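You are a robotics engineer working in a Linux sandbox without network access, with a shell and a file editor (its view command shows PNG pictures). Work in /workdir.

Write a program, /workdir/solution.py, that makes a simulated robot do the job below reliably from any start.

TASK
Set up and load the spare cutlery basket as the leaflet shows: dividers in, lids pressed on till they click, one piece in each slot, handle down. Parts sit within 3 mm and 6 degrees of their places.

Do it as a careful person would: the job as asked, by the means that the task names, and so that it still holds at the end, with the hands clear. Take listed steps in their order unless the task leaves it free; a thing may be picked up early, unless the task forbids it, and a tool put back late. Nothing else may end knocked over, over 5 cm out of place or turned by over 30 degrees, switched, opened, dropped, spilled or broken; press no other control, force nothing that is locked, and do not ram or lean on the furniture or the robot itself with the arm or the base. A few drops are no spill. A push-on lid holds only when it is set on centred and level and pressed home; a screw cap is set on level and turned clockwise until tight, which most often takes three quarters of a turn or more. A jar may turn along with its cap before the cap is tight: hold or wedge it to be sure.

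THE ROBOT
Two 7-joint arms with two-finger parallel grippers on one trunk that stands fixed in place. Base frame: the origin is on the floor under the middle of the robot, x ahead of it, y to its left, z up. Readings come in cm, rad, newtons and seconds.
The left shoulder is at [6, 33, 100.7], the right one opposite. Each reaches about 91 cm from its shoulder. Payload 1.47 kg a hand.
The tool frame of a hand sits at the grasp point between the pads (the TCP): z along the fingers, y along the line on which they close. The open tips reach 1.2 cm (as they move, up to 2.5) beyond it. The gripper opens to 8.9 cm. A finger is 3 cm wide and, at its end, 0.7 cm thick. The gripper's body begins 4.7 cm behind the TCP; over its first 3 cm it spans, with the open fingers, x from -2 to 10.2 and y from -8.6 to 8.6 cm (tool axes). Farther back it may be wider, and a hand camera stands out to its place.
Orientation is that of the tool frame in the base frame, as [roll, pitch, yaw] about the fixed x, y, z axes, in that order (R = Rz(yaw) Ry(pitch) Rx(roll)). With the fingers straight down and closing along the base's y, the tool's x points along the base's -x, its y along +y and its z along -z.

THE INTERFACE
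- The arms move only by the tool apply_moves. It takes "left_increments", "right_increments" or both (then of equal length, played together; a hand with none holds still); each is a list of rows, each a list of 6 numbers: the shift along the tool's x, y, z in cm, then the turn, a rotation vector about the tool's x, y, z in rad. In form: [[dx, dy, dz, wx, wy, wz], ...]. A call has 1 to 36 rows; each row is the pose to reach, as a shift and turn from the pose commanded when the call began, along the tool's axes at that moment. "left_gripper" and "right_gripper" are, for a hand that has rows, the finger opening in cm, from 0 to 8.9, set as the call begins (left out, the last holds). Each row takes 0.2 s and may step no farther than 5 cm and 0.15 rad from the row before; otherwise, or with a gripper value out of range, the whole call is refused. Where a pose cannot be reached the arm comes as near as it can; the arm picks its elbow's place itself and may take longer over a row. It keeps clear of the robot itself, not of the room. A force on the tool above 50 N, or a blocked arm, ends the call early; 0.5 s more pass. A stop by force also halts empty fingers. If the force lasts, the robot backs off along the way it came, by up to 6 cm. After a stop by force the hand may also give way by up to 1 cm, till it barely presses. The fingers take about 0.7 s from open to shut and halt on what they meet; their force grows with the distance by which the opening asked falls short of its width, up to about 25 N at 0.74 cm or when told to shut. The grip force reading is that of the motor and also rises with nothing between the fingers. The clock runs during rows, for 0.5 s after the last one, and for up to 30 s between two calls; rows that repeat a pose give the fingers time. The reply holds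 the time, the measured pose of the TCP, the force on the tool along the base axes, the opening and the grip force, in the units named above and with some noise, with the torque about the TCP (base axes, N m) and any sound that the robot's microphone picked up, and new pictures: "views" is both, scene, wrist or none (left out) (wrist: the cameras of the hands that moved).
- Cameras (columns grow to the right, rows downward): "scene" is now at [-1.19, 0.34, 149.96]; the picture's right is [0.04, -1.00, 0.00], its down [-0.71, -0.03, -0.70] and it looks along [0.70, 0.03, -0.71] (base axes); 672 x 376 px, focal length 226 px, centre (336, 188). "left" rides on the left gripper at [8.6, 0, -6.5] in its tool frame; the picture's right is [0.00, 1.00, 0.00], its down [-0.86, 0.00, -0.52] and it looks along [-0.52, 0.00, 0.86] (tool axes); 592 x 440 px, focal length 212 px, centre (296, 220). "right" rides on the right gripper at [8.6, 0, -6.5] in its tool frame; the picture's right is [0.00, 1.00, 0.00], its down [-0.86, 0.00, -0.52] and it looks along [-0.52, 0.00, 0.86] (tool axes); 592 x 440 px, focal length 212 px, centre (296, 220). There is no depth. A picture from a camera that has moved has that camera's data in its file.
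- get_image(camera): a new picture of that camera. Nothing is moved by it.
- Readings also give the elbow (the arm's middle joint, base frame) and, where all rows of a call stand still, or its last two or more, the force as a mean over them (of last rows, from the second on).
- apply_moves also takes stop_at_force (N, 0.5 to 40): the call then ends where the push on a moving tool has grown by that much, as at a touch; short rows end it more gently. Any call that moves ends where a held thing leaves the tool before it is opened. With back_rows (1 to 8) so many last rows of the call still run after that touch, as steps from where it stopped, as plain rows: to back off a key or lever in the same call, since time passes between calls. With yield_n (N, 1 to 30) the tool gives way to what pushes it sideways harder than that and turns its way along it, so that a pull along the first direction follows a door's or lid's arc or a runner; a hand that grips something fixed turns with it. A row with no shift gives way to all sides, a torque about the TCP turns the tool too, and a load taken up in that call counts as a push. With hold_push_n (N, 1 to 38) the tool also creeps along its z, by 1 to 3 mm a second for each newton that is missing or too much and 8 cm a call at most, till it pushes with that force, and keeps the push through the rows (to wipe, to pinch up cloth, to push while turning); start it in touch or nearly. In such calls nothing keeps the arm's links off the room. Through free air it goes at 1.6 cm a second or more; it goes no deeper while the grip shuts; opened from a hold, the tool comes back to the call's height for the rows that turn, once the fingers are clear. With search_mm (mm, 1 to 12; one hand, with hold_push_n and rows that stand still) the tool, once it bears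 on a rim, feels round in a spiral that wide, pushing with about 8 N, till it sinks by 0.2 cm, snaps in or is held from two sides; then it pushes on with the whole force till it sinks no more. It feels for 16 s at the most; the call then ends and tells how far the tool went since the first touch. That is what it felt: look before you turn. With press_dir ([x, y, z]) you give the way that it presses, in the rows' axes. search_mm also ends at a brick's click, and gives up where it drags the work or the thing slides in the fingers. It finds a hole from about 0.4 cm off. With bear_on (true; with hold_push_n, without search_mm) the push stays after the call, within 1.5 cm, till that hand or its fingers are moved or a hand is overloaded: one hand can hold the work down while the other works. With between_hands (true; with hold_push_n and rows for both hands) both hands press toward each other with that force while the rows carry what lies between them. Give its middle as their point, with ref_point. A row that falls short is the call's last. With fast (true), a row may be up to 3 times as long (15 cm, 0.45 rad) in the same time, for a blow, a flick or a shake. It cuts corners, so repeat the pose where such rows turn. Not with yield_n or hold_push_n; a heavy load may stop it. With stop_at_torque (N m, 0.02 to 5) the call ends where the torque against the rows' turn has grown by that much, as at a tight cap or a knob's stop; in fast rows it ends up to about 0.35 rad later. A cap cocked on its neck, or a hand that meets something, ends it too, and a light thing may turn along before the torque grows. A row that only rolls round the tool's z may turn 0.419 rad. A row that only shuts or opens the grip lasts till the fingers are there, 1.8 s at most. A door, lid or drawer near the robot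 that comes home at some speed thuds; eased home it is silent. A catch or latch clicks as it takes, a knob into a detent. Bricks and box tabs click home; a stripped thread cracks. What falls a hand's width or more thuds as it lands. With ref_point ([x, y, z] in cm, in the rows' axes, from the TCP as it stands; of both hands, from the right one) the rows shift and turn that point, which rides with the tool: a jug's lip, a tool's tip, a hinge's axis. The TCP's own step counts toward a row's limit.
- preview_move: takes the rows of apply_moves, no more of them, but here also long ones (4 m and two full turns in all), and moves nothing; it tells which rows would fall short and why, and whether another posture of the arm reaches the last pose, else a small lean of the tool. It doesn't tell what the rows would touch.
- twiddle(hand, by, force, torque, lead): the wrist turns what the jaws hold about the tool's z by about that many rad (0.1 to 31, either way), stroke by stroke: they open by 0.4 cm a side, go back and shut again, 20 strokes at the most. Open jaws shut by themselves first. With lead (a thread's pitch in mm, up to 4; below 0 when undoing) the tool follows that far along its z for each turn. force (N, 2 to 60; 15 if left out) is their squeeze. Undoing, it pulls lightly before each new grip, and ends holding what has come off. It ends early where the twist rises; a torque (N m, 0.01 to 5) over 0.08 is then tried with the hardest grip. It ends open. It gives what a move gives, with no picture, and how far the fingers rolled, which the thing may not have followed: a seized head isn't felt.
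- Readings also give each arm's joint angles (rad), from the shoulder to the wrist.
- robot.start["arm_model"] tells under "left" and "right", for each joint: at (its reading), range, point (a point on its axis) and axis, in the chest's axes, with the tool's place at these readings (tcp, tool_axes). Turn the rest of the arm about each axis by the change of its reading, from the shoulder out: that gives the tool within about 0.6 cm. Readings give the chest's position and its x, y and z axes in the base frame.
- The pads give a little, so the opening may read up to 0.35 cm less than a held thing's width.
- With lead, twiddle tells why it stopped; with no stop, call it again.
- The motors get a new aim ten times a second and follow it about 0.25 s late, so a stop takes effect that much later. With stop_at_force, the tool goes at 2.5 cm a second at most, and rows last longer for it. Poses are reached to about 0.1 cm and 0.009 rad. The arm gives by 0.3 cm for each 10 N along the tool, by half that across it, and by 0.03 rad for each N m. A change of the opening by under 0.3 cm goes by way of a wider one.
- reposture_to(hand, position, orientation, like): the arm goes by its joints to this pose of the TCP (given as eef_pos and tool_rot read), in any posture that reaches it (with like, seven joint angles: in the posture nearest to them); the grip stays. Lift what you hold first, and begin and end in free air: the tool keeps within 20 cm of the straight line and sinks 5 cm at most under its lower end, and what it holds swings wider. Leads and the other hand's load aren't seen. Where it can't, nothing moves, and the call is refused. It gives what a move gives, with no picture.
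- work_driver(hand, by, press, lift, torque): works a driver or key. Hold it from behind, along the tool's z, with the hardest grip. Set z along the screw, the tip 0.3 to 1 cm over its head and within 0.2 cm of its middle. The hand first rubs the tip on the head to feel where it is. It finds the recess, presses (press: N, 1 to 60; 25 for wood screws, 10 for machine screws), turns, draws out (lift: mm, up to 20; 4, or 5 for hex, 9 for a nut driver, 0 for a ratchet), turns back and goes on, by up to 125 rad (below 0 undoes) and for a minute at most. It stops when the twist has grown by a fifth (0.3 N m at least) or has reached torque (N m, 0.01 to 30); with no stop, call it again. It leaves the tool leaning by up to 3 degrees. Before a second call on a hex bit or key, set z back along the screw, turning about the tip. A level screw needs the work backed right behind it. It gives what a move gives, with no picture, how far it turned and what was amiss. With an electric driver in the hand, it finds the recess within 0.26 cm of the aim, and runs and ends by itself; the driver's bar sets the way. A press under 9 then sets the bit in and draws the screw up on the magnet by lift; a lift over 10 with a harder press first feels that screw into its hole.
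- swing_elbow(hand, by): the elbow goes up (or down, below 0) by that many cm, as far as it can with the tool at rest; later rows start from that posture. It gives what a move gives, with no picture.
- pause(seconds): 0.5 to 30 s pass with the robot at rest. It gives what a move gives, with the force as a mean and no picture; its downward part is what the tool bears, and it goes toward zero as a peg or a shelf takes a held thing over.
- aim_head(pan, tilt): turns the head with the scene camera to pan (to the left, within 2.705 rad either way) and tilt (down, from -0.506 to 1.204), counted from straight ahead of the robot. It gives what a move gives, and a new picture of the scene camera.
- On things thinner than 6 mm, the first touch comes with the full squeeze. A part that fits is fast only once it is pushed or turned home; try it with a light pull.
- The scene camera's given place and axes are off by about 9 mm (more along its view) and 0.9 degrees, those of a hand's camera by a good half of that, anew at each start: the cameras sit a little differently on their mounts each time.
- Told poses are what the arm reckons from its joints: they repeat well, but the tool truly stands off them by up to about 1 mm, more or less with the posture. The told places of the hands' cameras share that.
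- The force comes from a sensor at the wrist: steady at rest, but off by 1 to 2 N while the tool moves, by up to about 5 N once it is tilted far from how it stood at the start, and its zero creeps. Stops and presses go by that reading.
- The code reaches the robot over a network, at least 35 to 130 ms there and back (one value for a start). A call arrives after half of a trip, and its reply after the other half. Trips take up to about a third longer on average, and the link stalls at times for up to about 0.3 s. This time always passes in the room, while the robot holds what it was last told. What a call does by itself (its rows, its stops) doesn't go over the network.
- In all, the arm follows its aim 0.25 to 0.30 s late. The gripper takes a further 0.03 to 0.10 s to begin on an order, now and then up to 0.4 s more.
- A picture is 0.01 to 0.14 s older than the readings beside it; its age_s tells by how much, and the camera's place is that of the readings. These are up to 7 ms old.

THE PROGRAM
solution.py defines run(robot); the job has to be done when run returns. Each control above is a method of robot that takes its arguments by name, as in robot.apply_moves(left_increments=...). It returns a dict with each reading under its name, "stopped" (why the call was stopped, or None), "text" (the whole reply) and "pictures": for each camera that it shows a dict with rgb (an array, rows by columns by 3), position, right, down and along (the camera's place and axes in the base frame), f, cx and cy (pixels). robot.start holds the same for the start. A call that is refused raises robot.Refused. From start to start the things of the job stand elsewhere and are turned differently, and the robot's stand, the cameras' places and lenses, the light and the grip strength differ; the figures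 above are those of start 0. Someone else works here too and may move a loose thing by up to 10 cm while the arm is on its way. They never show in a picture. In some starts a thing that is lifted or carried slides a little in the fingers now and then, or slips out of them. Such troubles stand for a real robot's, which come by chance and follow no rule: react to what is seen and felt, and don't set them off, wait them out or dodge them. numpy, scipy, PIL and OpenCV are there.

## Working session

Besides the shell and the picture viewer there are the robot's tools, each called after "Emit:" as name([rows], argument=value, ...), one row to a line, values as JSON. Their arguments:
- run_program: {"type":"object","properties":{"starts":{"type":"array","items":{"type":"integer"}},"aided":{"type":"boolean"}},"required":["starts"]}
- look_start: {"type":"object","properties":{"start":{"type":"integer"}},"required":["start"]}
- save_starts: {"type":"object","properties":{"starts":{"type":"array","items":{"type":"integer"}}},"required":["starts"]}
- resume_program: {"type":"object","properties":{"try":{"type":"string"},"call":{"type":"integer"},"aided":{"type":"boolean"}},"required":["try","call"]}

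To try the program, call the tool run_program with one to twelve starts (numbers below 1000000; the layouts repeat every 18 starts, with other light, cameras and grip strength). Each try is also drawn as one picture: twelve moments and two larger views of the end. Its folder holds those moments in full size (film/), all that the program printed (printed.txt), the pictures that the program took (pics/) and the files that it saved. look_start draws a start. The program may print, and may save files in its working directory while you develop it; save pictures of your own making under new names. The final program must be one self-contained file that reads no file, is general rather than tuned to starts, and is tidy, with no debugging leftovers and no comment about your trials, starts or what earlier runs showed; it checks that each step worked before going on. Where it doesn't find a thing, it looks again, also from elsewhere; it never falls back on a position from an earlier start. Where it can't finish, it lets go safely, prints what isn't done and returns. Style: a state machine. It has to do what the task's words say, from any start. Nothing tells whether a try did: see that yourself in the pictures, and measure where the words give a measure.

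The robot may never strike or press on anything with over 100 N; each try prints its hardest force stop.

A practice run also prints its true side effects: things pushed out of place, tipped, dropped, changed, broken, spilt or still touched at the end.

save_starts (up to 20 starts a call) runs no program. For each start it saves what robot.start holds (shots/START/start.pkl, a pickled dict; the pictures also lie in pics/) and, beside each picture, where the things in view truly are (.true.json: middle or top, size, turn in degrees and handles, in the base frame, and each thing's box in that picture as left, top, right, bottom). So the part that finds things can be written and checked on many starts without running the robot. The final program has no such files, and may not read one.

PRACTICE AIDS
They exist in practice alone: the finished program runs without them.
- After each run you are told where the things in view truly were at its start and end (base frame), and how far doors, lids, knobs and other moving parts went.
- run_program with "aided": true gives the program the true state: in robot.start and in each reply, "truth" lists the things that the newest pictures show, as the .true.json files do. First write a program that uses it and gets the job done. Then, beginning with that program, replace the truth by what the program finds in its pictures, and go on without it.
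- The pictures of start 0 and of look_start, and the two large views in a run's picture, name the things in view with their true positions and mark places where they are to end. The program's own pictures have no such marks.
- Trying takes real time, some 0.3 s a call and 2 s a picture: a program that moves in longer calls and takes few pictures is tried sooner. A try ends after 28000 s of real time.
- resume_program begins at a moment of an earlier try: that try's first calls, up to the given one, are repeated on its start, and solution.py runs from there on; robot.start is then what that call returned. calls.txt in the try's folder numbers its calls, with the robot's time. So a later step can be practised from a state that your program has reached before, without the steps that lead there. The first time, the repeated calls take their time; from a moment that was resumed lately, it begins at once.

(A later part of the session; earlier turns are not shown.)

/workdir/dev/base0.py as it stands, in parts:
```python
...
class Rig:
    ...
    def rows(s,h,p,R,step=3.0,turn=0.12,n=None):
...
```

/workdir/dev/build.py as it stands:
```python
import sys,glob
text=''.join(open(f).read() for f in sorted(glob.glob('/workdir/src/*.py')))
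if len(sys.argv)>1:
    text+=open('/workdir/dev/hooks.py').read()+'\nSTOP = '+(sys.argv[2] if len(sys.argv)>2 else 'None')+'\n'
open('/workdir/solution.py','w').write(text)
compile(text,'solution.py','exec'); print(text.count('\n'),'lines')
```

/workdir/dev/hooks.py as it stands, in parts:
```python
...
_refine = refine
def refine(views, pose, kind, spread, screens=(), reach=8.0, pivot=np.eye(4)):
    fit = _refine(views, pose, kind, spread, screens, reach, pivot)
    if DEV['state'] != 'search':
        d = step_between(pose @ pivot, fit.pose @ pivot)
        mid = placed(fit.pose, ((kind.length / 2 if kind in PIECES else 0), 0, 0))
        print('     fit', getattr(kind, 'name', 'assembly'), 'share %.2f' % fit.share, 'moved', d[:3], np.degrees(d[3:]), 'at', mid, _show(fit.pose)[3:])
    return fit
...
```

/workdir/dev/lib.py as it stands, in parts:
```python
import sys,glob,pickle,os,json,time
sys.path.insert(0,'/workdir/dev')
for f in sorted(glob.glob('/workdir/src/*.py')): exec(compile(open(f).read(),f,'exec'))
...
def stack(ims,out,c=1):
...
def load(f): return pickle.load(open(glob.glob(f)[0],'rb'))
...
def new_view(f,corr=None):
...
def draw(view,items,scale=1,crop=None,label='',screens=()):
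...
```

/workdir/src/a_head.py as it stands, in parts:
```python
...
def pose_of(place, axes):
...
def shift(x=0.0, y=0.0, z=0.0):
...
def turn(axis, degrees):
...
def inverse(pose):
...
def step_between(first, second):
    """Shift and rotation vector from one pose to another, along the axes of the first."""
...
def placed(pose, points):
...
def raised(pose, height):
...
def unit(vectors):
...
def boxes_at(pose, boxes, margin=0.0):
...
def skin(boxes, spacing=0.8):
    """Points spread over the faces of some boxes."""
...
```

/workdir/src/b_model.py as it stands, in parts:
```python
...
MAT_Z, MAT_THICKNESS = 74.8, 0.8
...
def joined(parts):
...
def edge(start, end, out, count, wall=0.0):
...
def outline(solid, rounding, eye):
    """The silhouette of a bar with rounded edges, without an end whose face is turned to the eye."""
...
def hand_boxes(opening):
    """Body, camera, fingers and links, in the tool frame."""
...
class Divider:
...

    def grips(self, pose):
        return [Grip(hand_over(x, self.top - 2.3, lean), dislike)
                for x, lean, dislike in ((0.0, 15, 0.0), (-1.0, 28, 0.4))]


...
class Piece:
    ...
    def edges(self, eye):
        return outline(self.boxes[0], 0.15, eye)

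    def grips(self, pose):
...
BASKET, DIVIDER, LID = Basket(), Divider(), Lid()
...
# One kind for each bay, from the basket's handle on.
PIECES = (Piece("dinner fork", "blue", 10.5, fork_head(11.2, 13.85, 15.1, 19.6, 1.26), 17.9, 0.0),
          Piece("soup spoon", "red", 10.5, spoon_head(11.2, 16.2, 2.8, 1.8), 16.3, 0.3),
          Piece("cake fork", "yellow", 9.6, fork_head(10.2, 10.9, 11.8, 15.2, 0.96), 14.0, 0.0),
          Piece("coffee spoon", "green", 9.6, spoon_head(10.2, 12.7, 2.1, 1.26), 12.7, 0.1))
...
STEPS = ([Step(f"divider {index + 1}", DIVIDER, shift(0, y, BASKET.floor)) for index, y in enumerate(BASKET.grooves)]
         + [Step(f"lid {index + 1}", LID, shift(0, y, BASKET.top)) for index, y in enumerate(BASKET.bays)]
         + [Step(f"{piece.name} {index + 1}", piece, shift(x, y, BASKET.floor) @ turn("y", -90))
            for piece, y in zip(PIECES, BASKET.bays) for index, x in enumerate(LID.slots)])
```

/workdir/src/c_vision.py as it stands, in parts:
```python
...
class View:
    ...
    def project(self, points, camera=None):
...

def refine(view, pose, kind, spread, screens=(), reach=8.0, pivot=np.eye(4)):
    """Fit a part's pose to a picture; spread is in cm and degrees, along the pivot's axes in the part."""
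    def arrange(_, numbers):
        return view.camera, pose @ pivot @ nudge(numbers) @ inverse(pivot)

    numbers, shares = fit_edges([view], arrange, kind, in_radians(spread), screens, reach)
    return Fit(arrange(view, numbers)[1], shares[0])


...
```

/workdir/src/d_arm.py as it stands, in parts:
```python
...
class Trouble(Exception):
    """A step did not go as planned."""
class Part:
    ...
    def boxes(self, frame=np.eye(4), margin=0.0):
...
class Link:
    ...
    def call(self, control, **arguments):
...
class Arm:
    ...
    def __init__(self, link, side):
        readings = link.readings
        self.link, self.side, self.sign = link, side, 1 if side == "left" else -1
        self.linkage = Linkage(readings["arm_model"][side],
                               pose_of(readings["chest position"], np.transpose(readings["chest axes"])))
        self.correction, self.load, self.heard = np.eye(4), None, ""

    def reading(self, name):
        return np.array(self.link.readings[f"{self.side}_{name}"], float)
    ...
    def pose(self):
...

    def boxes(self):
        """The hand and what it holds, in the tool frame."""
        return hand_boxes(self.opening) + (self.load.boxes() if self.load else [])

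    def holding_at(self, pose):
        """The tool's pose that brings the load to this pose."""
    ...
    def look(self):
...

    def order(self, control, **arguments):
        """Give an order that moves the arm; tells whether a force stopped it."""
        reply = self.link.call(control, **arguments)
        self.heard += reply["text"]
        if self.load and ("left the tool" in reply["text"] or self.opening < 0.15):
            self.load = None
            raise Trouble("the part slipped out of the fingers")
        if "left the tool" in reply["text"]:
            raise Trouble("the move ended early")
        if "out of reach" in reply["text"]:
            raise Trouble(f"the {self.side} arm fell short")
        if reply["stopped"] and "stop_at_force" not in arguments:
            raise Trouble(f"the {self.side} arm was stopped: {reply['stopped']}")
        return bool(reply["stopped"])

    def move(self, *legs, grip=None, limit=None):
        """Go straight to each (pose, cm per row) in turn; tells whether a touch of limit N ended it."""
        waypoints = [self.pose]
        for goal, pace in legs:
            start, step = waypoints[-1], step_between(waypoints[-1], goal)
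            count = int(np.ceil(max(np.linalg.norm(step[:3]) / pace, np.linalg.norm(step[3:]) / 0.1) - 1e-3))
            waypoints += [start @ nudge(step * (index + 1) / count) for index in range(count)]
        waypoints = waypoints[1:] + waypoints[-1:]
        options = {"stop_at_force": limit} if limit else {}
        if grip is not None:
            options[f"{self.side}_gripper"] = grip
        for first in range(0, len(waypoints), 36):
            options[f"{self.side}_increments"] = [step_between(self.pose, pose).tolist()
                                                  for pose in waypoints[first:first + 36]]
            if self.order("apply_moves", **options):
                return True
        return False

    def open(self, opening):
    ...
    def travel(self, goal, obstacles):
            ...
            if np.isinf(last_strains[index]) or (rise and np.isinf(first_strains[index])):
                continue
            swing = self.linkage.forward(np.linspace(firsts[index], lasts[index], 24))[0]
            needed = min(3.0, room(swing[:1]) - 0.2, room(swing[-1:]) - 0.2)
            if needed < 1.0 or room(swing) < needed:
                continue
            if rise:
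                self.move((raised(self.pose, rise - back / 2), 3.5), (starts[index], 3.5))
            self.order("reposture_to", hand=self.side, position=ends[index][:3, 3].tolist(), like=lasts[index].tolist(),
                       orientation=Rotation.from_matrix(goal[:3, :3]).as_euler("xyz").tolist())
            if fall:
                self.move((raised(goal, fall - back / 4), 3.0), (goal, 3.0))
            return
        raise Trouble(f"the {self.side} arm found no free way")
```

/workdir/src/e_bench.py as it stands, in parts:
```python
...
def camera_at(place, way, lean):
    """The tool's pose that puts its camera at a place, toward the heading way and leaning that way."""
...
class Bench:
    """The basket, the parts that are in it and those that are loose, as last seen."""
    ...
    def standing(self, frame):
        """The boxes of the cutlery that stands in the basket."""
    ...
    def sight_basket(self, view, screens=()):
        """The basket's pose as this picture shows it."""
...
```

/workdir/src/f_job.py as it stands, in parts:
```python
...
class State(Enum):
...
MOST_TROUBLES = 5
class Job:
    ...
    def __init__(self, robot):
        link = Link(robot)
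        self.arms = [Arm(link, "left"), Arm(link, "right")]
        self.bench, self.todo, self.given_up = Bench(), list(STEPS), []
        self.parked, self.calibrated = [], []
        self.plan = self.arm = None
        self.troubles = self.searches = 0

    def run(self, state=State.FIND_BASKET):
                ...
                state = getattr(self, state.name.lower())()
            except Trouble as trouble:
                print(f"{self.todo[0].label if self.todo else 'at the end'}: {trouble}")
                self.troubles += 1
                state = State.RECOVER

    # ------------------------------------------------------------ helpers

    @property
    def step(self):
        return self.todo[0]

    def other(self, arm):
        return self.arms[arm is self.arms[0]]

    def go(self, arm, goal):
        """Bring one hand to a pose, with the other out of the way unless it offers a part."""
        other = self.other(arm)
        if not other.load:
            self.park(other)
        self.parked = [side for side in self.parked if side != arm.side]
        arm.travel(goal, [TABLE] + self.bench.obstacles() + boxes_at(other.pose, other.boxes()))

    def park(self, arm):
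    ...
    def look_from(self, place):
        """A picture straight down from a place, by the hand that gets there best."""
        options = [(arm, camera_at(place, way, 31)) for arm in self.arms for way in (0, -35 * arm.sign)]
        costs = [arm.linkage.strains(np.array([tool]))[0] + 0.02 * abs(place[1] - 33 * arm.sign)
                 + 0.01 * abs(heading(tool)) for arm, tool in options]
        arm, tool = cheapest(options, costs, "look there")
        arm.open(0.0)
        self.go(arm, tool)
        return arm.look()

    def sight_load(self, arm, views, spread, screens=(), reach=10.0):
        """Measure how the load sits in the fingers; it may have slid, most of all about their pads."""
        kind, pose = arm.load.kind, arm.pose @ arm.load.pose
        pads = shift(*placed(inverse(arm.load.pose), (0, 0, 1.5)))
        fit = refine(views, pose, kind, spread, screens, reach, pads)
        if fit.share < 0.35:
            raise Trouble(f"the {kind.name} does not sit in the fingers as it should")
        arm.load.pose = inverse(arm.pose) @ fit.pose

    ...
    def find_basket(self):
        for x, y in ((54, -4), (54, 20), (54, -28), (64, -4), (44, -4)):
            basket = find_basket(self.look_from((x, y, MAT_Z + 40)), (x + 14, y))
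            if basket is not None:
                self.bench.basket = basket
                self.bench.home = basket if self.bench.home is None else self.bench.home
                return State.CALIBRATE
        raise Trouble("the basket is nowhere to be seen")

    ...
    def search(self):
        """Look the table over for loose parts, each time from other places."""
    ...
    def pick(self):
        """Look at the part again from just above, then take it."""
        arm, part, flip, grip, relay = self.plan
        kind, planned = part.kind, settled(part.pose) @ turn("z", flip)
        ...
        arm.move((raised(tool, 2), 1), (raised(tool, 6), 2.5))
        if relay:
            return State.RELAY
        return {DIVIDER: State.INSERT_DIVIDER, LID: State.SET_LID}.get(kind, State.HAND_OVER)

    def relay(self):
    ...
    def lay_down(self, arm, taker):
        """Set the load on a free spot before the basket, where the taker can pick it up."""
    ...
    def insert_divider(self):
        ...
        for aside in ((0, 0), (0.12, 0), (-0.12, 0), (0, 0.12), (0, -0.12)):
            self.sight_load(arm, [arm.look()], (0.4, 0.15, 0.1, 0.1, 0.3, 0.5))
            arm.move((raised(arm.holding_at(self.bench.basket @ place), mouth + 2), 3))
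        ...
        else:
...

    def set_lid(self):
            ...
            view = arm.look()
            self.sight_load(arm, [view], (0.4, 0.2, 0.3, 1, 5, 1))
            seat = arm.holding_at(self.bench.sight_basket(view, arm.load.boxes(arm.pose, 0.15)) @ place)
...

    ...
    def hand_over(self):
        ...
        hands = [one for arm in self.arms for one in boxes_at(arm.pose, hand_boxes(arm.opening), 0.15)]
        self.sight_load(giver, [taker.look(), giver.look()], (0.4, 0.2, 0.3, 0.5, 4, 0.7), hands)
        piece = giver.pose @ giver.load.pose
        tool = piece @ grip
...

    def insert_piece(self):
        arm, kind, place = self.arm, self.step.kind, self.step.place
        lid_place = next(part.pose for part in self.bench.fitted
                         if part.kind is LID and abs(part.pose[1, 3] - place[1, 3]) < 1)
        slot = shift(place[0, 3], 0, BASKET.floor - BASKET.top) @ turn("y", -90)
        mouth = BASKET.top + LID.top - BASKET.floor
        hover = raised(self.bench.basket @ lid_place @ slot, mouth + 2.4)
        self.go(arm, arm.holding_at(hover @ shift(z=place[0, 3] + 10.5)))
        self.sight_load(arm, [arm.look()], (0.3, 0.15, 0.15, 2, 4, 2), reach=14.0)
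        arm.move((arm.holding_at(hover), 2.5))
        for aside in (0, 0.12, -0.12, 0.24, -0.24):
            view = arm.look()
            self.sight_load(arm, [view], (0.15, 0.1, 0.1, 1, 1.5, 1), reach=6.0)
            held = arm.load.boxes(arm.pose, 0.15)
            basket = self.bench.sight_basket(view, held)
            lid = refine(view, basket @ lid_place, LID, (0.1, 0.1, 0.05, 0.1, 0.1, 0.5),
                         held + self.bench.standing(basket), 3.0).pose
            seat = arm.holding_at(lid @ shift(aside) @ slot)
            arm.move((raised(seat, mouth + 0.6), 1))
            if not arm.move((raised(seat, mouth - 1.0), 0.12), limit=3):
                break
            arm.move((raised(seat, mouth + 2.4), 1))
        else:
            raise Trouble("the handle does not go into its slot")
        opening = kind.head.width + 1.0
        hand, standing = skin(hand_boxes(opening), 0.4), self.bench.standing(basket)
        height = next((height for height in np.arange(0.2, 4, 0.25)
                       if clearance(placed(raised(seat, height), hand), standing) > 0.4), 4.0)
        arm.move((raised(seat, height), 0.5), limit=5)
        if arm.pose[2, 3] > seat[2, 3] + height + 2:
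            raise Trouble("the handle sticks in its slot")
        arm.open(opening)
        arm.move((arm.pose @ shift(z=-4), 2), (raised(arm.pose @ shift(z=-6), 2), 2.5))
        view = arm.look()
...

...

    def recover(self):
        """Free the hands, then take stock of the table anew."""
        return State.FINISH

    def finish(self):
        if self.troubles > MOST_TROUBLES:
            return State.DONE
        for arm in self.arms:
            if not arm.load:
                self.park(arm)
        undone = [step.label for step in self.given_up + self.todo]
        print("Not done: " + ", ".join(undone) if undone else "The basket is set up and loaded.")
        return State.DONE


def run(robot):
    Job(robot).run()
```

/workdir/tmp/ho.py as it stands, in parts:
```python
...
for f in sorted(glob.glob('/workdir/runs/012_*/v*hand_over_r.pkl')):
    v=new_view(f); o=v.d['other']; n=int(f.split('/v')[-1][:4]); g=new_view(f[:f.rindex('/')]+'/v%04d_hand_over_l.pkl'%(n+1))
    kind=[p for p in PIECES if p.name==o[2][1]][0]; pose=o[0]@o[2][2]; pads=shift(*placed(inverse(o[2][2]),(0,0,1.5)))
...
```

View /workdir/tmp/a.png

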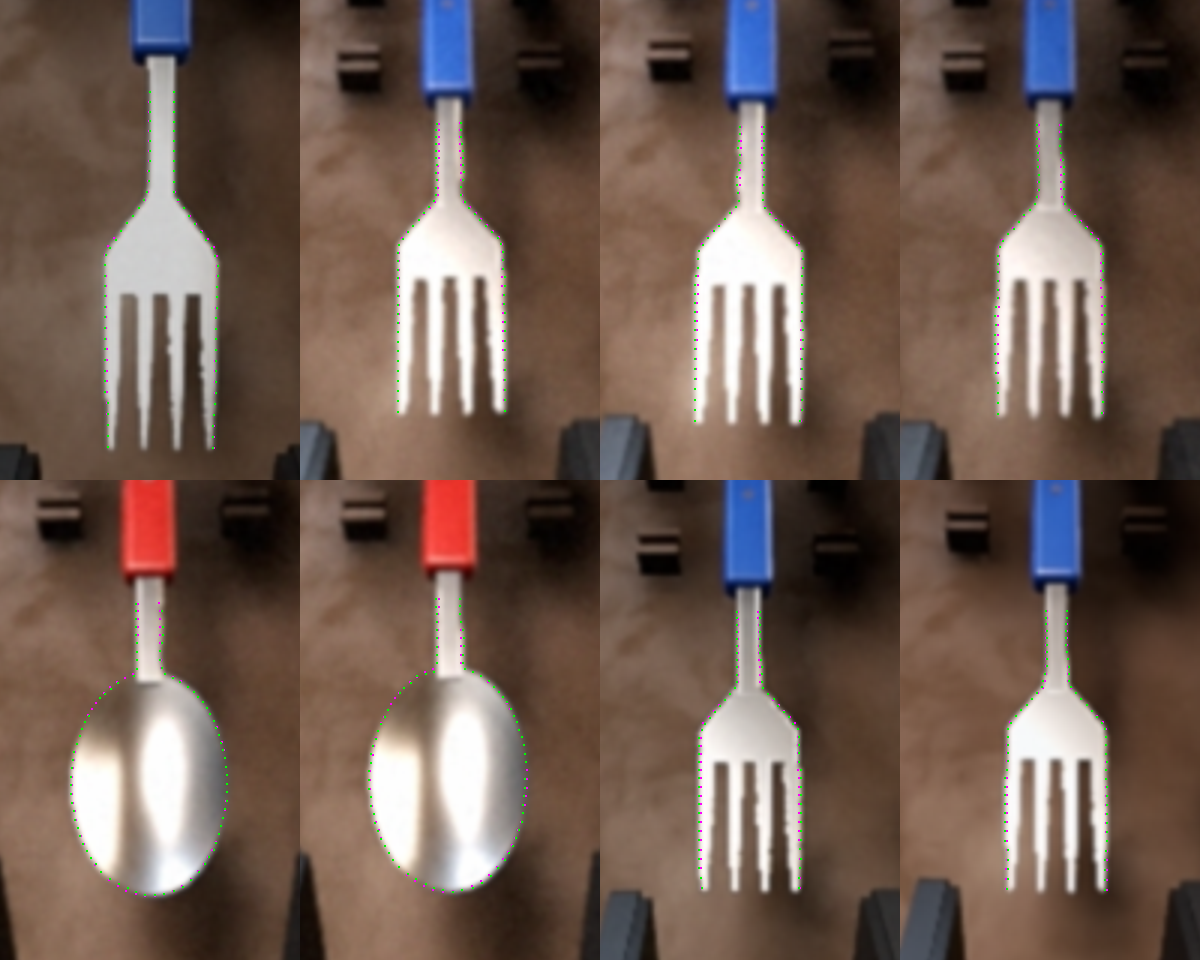

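```bash
cd /workdir; export OMP_NUM_THREADS=1; sed -i 's/fork_head(11.2, 13.85, 15.1, 19.6, 1.26)/fork_head(11.2, 13.95, 15.2, 19.6, 1.26)/' src/b_model.py; cat > tmp/ins.py <<'EOF'
import sys; sys.path.insert(0,'/workdir/dev')
from lib import *
import lib,re
ims=[]
def sharp_lock(view,pose,kind,screens):
    pass
for f in sorted(glob.glob('/workdir/runs/012_start[01]/v*hand_over_r.pkl')):
    v=new_view(f); o=v.d['other']; n=int(f.split('/v')[-1][:4]); D=f[:f.rindex('/')]; g=new_view(D+'/v%04d_hand_over_l.pkl'%(n+1))
    kind=[p for p in PIECES if p.name==o[2][1]][0]; pose=o[0]@o[2][2]; pads=shift(*placed(inverse(o[2][2]),(0,0,1.5)))
    hands=boxes_at(o[0],hand_boxes(o[1]),.15)+boxes_at(v.tool,hand_boxes(v.d['opening']),.15)
    a=refine(g,pose,kind,(0.4,0.2,0.1,0.5,1,0.7),hands,10,pads)
    b=refine(v,a.pose,kind.head,(0.15,0.2,0.1,0.3,3,0.3),hands,12,pads)
    old=pickle.load(open(sorted(x for x in glob.glob(D+'/state_*insert_piece.pkl') if int(x.split('state_')[1][:4])>n)[0],'rb'))
    line=[l for l in open(D+'/printed.txt') if l.startswith('  %d t'%(n+4))][0]; P=eval(re.search(r'\[.*?\]',line).group(0))
    m=re.search(r'at \[(.*?)\] \[(.*?)\]',[l for l in open(D+'/printed.txt').read().split('look v%04d'%(n+1))[1].split('\n') if ' fit ' in l][0])
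    mid,rot=[np.array(x.split(),float) for x in m.groups()]
    oldp=pose_of(mid,Rotation.from_euler('xyz',rot,degrees=True).as_matrix())@shift(-kind.length/2)
    s=sorted(x for x in glob.glob(D+'/v*insert_piece_r.pkl') if int(x.split('/v')[-1][:4])>n)
    w=new_view(s[0]); tool=oldp@inverse(w.d['load'][2]); tool[:3,3]=P
    load_=inverse(tool)@b.pose
    for x in s[:2]:
        w=new_view(x); p=w.tool@load_; pv=shift(*placed(inverse(load_),(0,0,1.5)))
        c=refine(w,p,kind,(0.02,0.15,0.15,2,3,2),(),14,pv); d=step_between(p@pv,c.pose@pv)
        mid=placed(c.pose,(kind.length/2,0,0)); T=[t['centre'] for t in w.d['truth'] if kind.name in t['name'] and np.linalg.norm(t['centre']-mid)<3]
        print(x[14:33],kind.name,'%.2f'%c.share,d[:3].round(2),np.degrees(d[3:]).round(1),'T-m',(T[0]-mid).round(2) if T else '')
    cc=w.project(placed(c.pose,[(14,0,0)]))[0].astype(int)
    im=draw(w,[(c.pose,kind.head),(c.pose,kind)],2,(cc[0]-60,cc[1]-200,cc[0]+60,cc[1]+130)); ims.append(im)
stack(ims,'/workdir/tmp/a.png',6)
EOF
python3 tmp/ins.py
```

```text
012_start0/v0185_in dinner fork 0.97 [ 0.   -0.08 -0.02] [0.1 0.5 0.1] T-m [ 0.13 -0.01 -0.04]
012_start0/v0187_in dinner fork 0.94 [-0.   -0.11 -0.03] [0.1 0.  0. ] T-m [ 0.09  0.   -0.12]
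012_start1/v0189_in dinner fork 0.91 [-0.   -0.02 -0.04] [-0.1  0.8 -0.1] T-m [ 0.24 -0.08 -0.09]
012_start1/v0191_in dinner fork 0.75 [-0.   -0.01 -0.04] [-0.   0.6  0.4] T-m [ 0.13 -0.08 -0.21]
012_start1/v0232_in dinner fork 0.95 [-0.   -0.05 -0.05] [-0.1  1.   0.2] T-m [ 0.19 -0.06 -0.11]
012_start1/v0234_in dinner fork 0.81 [-0.   -0.1  -0.03] [-0.1  0.8  0.2] T-m [ 0.2  -0.03 -0.2 ]
012_start1/v0275_in dinner fork 0.86 [-0.    0.01 -0.04] [-0.1  0.4 -0.3] T-m [ 0.2  -0.04 -0.1 ]
012_start1/v0277_in dinner fork 0.79 [-0.   -0.03 -0.03] [ 0.1  0.4 -0.5] T-m [ 0.19 -0.03 -0.09]
012_start1/v0319_in soup spoon 0.96 [-0.    0.04 -0.06] [ 0.2 -0.1 -0.4] T-m [ 0.23 -0.05 -0.1 ]
012_start1/v0321_in soup spoon 0.89 [-0.    0.12 -0.06] [-0.1  0.1 -0.2] T-m [ 0.18 -0.1  -0.08]
012_start1/v0362_in soup spoon 0.91 [-0.   -0.01 -0.06] [-0.1  0.4  0.1] T-m [ 0.18 -0.1  -0.09]
012_start1/v0364_in soup spoon 0.86 [-0.    0.1  -0.05] [0.  0.4 0.7] T-m [ 0.23 -0.17 -0.16]
```

View /workdir/tmp/a.png

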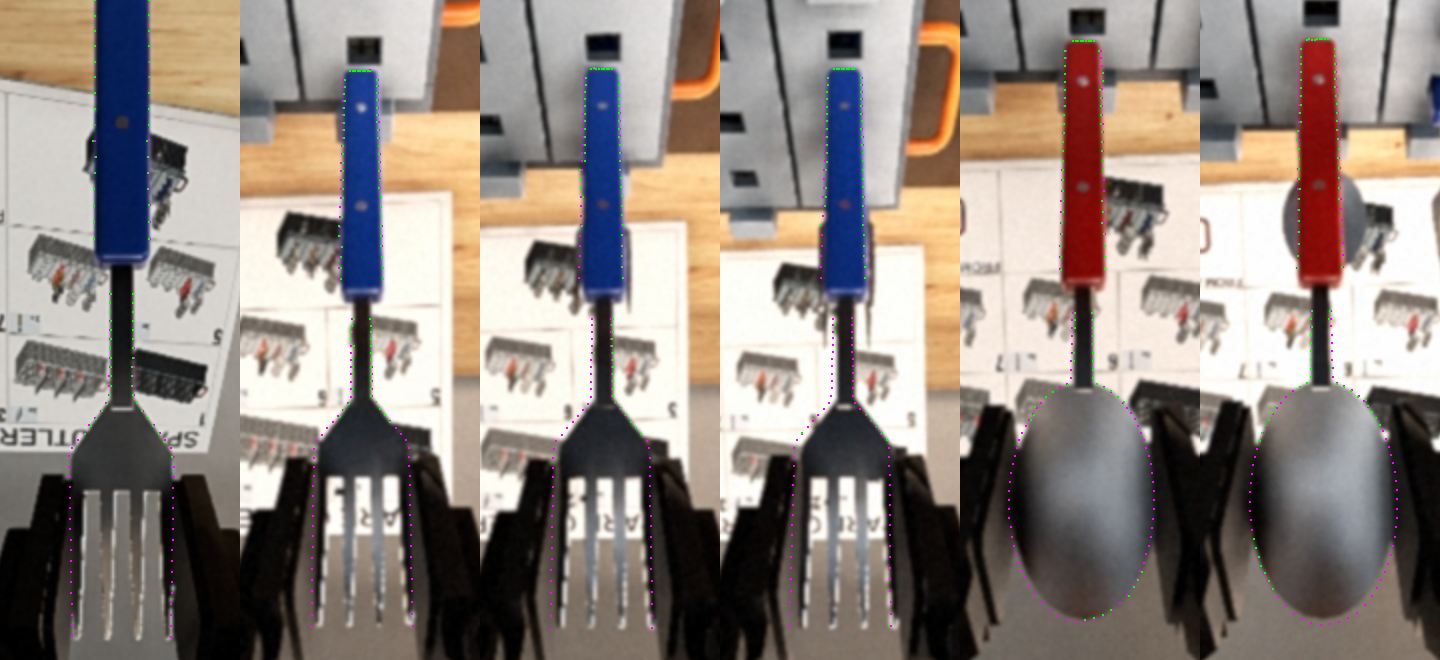

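```bash
cd /workdir; export OMP_NUM_THREADS=1; python3 - <<'EOF'
p='src/b_model.py'; s=open(p).read()
s=s.replace('''        return outline(self.boxes[0], 0.15, eye)
''','''        """The handle's silhouette and, from beyond its end, the line where the neck leaves it."""
        sides = outline(self.boxes[0], 0.15, eye)
        if unit(eye - (self.handle, 0, 0))[0] < 0.3:
            return sides
        z = 0.1 * np.sign(eye[2])
        return joined([sides, edge((self.handle, -0.2, z), (self.handle, 0.2, z), (1, 0, 0), 6)])
''')
open(p,'w').write(s)
EOF
sed -i 's/c=refine(w,p,kind,(0.02,0.15,0.15,2,3,2),(),14,pv)/c=refine(w,p@shift(float(sys.argv[1])),kind,(0.3,0.1,0.12,2,3,2),(),14,pv)/' tmp/ins.py; python3 tmp/ins.py 0; python3 tmp/ins.py 0.8;  python3 tmp/ins.py -0.6
```

```text
012_start0/v0185_in dinner fork 1.00 [ 0.17 -0.06 -0.01] [0.1 0.4 0.1] T-m [ 0.13 -0.01 -0.21]
012_start0/v0187_in dinner fork 0.93 [ 0.13 -0.1  -0.02] [0.2 0.  0.1] T-m [ 0.1  -0.   -0.25]
012_start1/v0189_in dinner fork 0.97 [-0.23 -0.01 -0.02] [-0.1  0.3  0. ] T-m [ 0.21 -0.08  0.14]
012_start1/v0191_in dinner fork 0.90 [-0.28 -0.01 -0.03] [0.  0.  0.4] T-m [ 0.07 -0.08  0.07]
012_start1/v0232_in dinner fork 0.95 [-0.21 -0.04 -0.02] [-0.1  0.5  0.3] T-m [ 0.15 -0.06  0.1 ]
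012_start1/v0234_in dinner fork 0.83 [-0.23 -0.07 -0.02] [0.1 0.4 0.2] T-m [ 0.15 -0.04  0.04]
012_start1/v0275_in dinner fork 0.86 [-0.24  0.01 -0.02] [-0.1 -0.1 -0.3] T-m [ 0.16 -0.04  0.14]
012_start1/v0277_in dinner fork 0.81 [-0.02 -0.02 -0.04] [ 0.1  0.4 -0.4] T-m [ 0.18 -0.04 -0.07]
012_start1/v0319_in soup spoon 0.95 [-0.1   0.04 -0.04] [ 0.1 -0.4 -0.4] T-m [ 0.22 -0.05 -0.  ]
012_start1/v0321_in soup spoon 0.87 [-0.1   0.1  -0.04] [-0.1 -0.2 -0.3] T-m [ 0.17 -0.09  0.02]
012_start1/v0362_in soup spoon 0.95 [-0.04 -0.01 -0.04] [-0.1  0.3  0.1] T-m [ 0.18 -0.1  -0.05]
012_start1/v0364_in soup spoon 0.86 [-0.05 -0.01 -0.05] [0.1 0.3 0.2] T-m [ 0.23 -0.12 -0.11]
012_start0/v0185_in dinner fork 1.00 [ 0.18 -0.06  0.02] [0.1 0.5 0.1] T-m [ 0.16 -0.01 -0.22]
012_start0/v0187_in dinner fork 0.93 [ 0.14 -0.09  0.01] [0.2 0.1 0.1] T-m [ 0.13 -0.   -0.27]
012_start1/v0189_in dinner fork 0.83 [ 0.22 -0.02  0.01] [-0.   1.1 -0.1] T-m [ 0.32 -0.08 -0.32]
012_start1/v0191_in dinner fork 0.86 [-0.22 -0.01  0.04] [ 0.  -0.1  0.4] T-m [ 0.12 -0.08  0.02]
012_start1/v0232_in dinner fork 0.92 [-0.15 -0.04  0.05] [-0.   0.4  0.3] T-m [ 0.21 -0.06  0.05]
012_start1/v0234_in dinner fork 0.79 [-0.17 -0.08  0.05] [0.1 0.2 0.2] T-m [ 0.21 -0.04 -0.02]
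012_start1/v0275_in dinner fork 0.78 [ 0.55 -0.03 -0.02] [ 0.   1.4 -0.5] T-m [ 0.33 -0.03 -0.65]
012_start1/v0277_in dinner fork 0.56 [ 0.55 -0.03 -0.  ] [ 0.1  1.4 -0.4] T-m [ 0.32 -0.02 -0.64]
012_start1/v0319_in soup spoon 0.94 [-0.06  0.04  0.01] [ 0.1 -0.5 -0.4] T-m [ 0.26 -0.05 -0.04]
012_start1/v0321_in soup spoon 0.86 [-0.07  0.1   0.01] [-0.1 -0.4 -0.3] T-m [ 0.21 -0.09 -0.02]
012_start1/v0362_in soup spoon 0.81 [ 0.11 -0.01 -0.  ] [-0.1  0.5  0. ] T-m [ 0.24 -0.1  -0.2 ]
012_start1/v0364_in soup spoon 0.81 [-0.   -0.01  0.  ] [0.1 0.2 0.2] T-m [ 0.27 -0.12 -0.16]
012_start0/v0185_in dinner fork 0.97 [ 0.15 -0.07 -0.02] [0.1 0.4 0.1] T-m [ 0.1  -0.01 -0.19]
012_start0/v0187_in dinner fork 0.97 [ 0.11 -0.1  -0.04] [ 0.2 -0.   0.1] T-m [ 0.07 -0.   -0.24]
012_start1/v0189_in dinner fork 0.83 [-0.66  0.   -0.03] [-0.1 -0.5  0.2] T-m [ 0.1  -0.07  0.58]
012_start1/v0191_in dinner fork 0.86 [-0.85  0.01 -0.04] [-0.  -1.   0.5] T-m [-0.07 -0.09  0.64]
012_start1/v0232_in dinner fork 0.78 [-0.71 -0.05 -0.03] [-0.  -0.3  0.3] T-m [ 0.03 -0.05  0.61]
012_start1/v0234_in dinner fork 0.86 [-0.27 -0.07 -0.07] [0.  0.5 0.3] T-m [ 0.11 -0.05  0.08]
012_start1/v0275_in dinner fork 0.89 [-0.28  0.02 -0.07] [-0.1 -0.  -0.3] T-m [ 0.12 -0.04  0.18]
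012_start1/v0277_in dinner fork 0.83 [-0.06 -0.02 -0.09] [ 0.1  0.5 -0.4] T-m [ 0.14 -0.04 -0.03]
012_start1/v0319_in soup spoon 0.95 [-0.12  0.04 -0.08] [ 0.1 -0.3 -0.4] T-m [ 0.19 -0.05  0.02]
012_start1/v0321_in soup spoon 0.90 [-0.32  0.11 -0.06] [-0.1 -0.7 -0.2] T-m [ 0.11 -0.09  0.24]
012_start1/v0362_in soup spoon 0.98 [-0.07 -0.01 -0.08] [-0.1  0.3  0.1] T-m [ 0.15 -0.1  -0.02]
012_start1/v0364_in soup spoon 0.89 [-0.09 -0.   -0.09] [0.1 0.3 0.2] T-m [ 0.19 -0.12 -0.07]
```

```bash
cd /workdir; export OMP_NUM_THREADS=1; python3 - <<'EOF'
p='src/b_model.py'; s=open(p).read()
old=s[s.index('''        """The handle's silhouette and, from beyond'''):s.index('''
    def grips(self, pose):
        """By the handle''')]
s=s.replace(old,"        return outline(self.boxes[0], 0.15, eye)\n")
open(p,'w').write(s)

p='src/d_arm.py'; s=open(p).read()
s=s.replace('''        self.correction, self.load, self.heard = np.eye(4), None, ""
''','''        self.correction, self.load, self.heard = np.eye(4), None, ""
        self.scatter = np.zeros(3)
''')
s=s.replace('''    def boxes(self):
        """The hand and what it holds''','''    @property
    def aim(self):
        """The pose last commanded, from which rows count: the tool stands a little off it."""
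        return shift(*-self.scatter) @ self.pose

    def boxes(self):
        """The hand and what it holds''')
s=s.replace('''    def order(self, control, **arguments):
        """Give an order that moves the arm; tells whether a force stopped it."""
        reply = self.link.call(control, **arguments)
''','''    def order(self, control, goal, **arguments):
        """Give an order that moves the arm to a goal; tells whether a force stopped it."""
        reply = self.link.call(control, **arguments)
        miss = self.pose[:3, 3] - goal[:3, 3]
        self.scatter = 0.65 * miss * (np.linalg.norm(miss) < 0.2)
''')
s=s.replace("waypoints = [self.pose]","waypoints = [self.aim]")
s=s.replace('''            options[f"{self.side}_increments"] = [step_between(self.pose, pose).tolist()
                                                  for pose in waypoints[first:first + 36]]
            if self.order("apply_moves", **options):''','''            rows = waypoints[first:first + 36]
            options[f"{self.side}_increments"] = [step_between(self.aim, pose).tolist() for pose in rows]
            if self.order("apply_moves", rows[-1], **options):''')
s=s.replace('''            self.order("reposture_to", hand=self.side, position=ends[index][:3, 3].tolist(), like=lasts[index].tolist(),
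                       orientation=Rotation.from_matrix(goal[:3, :3]).as_euler("xyz").tolist())''','''            self.order("reposture_to", ends[index], hand=self.side, position=ends[index][:3, 3].tolist(),
                       orientation=Rotation.from_matrix(goal[:3, :3]).as_euler("xyz").tolist(),
                       like=lasts[index].tolist())''')
open(p,'w').write(s)

p='src/f_job.py'; s=open(p).read()
s=s.replace('''    def sight_load(self, arm, views, spread, screens=(), reach=10.0):
        """Measure how the load sits in the fingers; it may have slid, most of all about their pads."""
        kind, pose = arm.load.kind, arm.pose @ arm.load.pose
        pads = shift(*placed(inverse(arm.load.pose), (0, 0, 1.5)))
        fit = refine(views, pose, kind, spread, screens, reach, pads)
''','''    def sight_load(self, arm, view, spread, screens=(), reach=10.0, shape=None):
        """Measure how the load sits in the fingers; it may have slid, most of all about their pads."""
        kind, pose = arm.load.kind, arm.pose @ arm.load.pose
        pads = shift(*placed(inverse(arm.load.pose), (0, 0, 1.5)))
        fit = refine(view, pose, shape or kind, spread, screens, reach, pads)
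''')
s=s.replace("self.sight_load(arm, [arm.look()], (0.4, 0.15","self.sight_load(arm, arm.look(), (0.4, 0.15").replace("self.sight_load(arm, [view], (0.4, 0.2","self.sight_load(arm, view, (0.4, 0.2")
s=s.replace('''        self.sight_load(giver, [taker.look(), giver.look()], (0.4, 0.2, 0.3, 0.5, 4, 0.7), hands)
''','''        self.sight_load(giver, giver.look(), (0.4, 0.2, 0.1, 0.5, 1, 0.7), hands)
        self.sight_load(giver, taker.look(), (0.15, 0.2, 0.1, 0.3, 3, 0.3), hands, 14.0, kind.head)
''')
old=s[s.index("    def insert_piece(self):"):s.index("        opening = kind.head.width + 1.0")]
s=s.replace(old,'''    def insert_piece(self):
        """Stand the piece in its slot.  If its end meets the lid instead, that tells how low it hangs."""
        arm, kind, place = self.arm, self.step.kind, self.step.place
        lid_place = next(part.pose for part in self.bench.fitted
                         if part.kind is LID and abs(part.pose[1, 3] - place[1, 3]) < 1)
        slot = shift(place[0, 3], 0, BASKET.floor - BASKET.top) @ turn("y", -90)
        mouth = BASKET.top + LID.top - BASKET.floor

        def over(x, height):
            return arm.holding_at(self.bench.basket @ lid_place @ shift(x - place[0, 3], 0, mouth + height) @ slot)

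        self.go(arm, over(-10.5, 3.5))
        view = arm.look()
        self.sight_load(arm, view, (0.01, 0.1, 0.12, 2, 4, 2), reach=14.0)
        self.bench.sight_basket(view, arm.load.boxes(arm.pose, 0.15))
        arm.move((over(LID.slots[-1], 3.3), 2.5), (over(place[0, 3], 1.6), 1.5))
        basket = self.bench.basket
        for attempt, aside in enumerate(((0, 0), (0, 0), (0.1, 0), (-0.1, 0), (0, 0.1), (0, -0.1), (0.2, 0), (-0.2, 0))):
            view = arm.look()
            self.sight_load(arm, view, (0.01, 0.05, 0.05, 1, 1.5, 1), reach=6.0)
            lid = refine(view, basket @ lid_place, LID, (0.15, 0.15, 0.01, 0.01, 0.01, 0.5),
                         arm.load.boxes(arm.pose, 0.15) + self.bench.standing(basket), 5.0)
            if lid.share < 0.4:
                raise Trouble("the slot is not where it was")
            seat = arm.holding_at(lid.pose @ shift(*aside) @ slot)
            if attempt:
                arm.move((raised(arm.pose, 0.5), 0.5), (raised(seat, mouth + 0.6), 0.5))
            if not arm.move((raised(seat, mouth + 0.6), 0.25), (raised(seat, mouth - 1.0), 0.12), limit=3):
                break
            arm.load.pose = arm.load.pose @ shift(seat[2, 3] + mouth - arm.pose[2, 3])
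        else:
            raise Trouble("the handle does not go into its slot")
''')
old=s[s.index("    def recover(self):"):s.index("def run(robot)")]
s=s.replace(old,'''    def recover(self):
        """Get the hands clear, then take stock of the table anew."""
        if self.troubles > MOST_TROUBLES:
            return State.FINISH
        for arm in self.arms:
            if arm.side not in self.parked:
                self.back_off(arm)
        self.searches = 0
        return State.FIND_BASKET

    def back_off(self, arm):
        """Rise straight up till the hand and its load are clear of the table and the lids."""
        lowest = placed(arm.pose, skin(arm.boxes()))[:, 2].min()
        rise = MAT_Z + BASKET.top + 4 - lowest
        if not arm.load and arm.opening < 1.5 and rise > 0:
            arm.open(2.4)
        if rise > 0:
            arm.move((raised(arm.pose, rise), 2))

    def finish(self):
        undone = [step.label for step in self.todo]
        print("Not done: " + ", ".join(undone) if undone else "The basket is set up and loaded.")
        for arm in self.arms:
            try:
                if arm.load:
                    self.lay_down(arm, arm)
                self.park(arm)
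            except Trouble as trouble:
                print(f"The {arm.side} hand stays where it is: {trouble}")
        return State.DONE


''')
s=s.replace("self.bench, self.todo, self.given_up = Bench(), list(STEPS), []","self.bench, self.todo = Bench(), list(STEPS)")
s=s.replace('''        options = [(arm, camera_at(place, way, 31)) for arm in self.arms for way in (0, -35 * arm.sign)]''','''        arms = [arm for arm in self.arms if arm.load] or self.arms
        options = [(arm, camera_at(place, way, 31)) for arm in arms for way in (0, -35 * arm.sign)]''')
s=s.replace('''        arm.open(0.0)
        self.go(arm, tool)
        return arm.look()''','''        if not arm.load:
            arm.open(0.0)
        self.go(arm, tool)
        return arm.look()''')
s=s.replace('''        for x, y in ((54, -4), (54, 20), (54, -28), (64, -4), (44, -4)):
            basket = find_basket(self.look_from((x, y, MAT_Z + 40)), (x + 14, y))
            if basket is not None:
                self.bench.basket = basket
                self.bench.home = basket if self.bench.home is None else self.bench.home
                return State.CALIBRATE
''','''        middle = np.array((68, -4)) if self.bench.basket is None else self.bench.basket[:2, 3]
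        for x, y in middle + ((0, 0), (0, 24), (0, -24), (10, 0), (-10, 0)):
            basket = find_basket(self.look_from((x - 14, y, MAT_Z + 40)), (x, y))
            if basket is not None:
                self.bench.basket = basket
                self.bench.home = basket if self.bench.home is None else self.bench.home
                return self.use_load() if self.arm and self.arm.load else State.CALIBRATE
''')
s=s.replace('''        if relay:
            return State.RELAY
        return {DIVIDER: State.INSERT_DIVIDER, LID: State.SET_LID}.get(kind, State.HAND_OVER)
''','''        return self.use_load()

    def use_load(self):
        """The state that goes on with the part in the hand."""
        if self.arm is not self.plan.arm:
            return State.INSERT_PIECE
        if self.plan.relay:
            return State.RELAY
        return {DIVIDER: State.INSERT_DIVIDER, LID: State.SET_LID}.get(self.step.kind, State.HAND_OVER)
''')
s=s.replace("arm, part, flip, grip, relay = self.plan","arm, part, flip, grip, _ = self.plan")
open(p,'w').write(s)

p='dev/hooks.py'; s=open(p).read()
s=s.replace("def refine(views, pose","def refine(view, pose").replace("_refine(views,","_refine(view,").replace("getattr(kind, 'name', 'assembly')","getattr(kind, 'name', type(kind).__name__)")
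open(p,'w').write(s)
EOF
python3 dev/build.py dev "lambda job,name: name=='recover' and job.troubles>1"; (python3 dev/fake.py 0 > tmp/fake0.txt 2>&1 &)
```

```text
1511 lines
```

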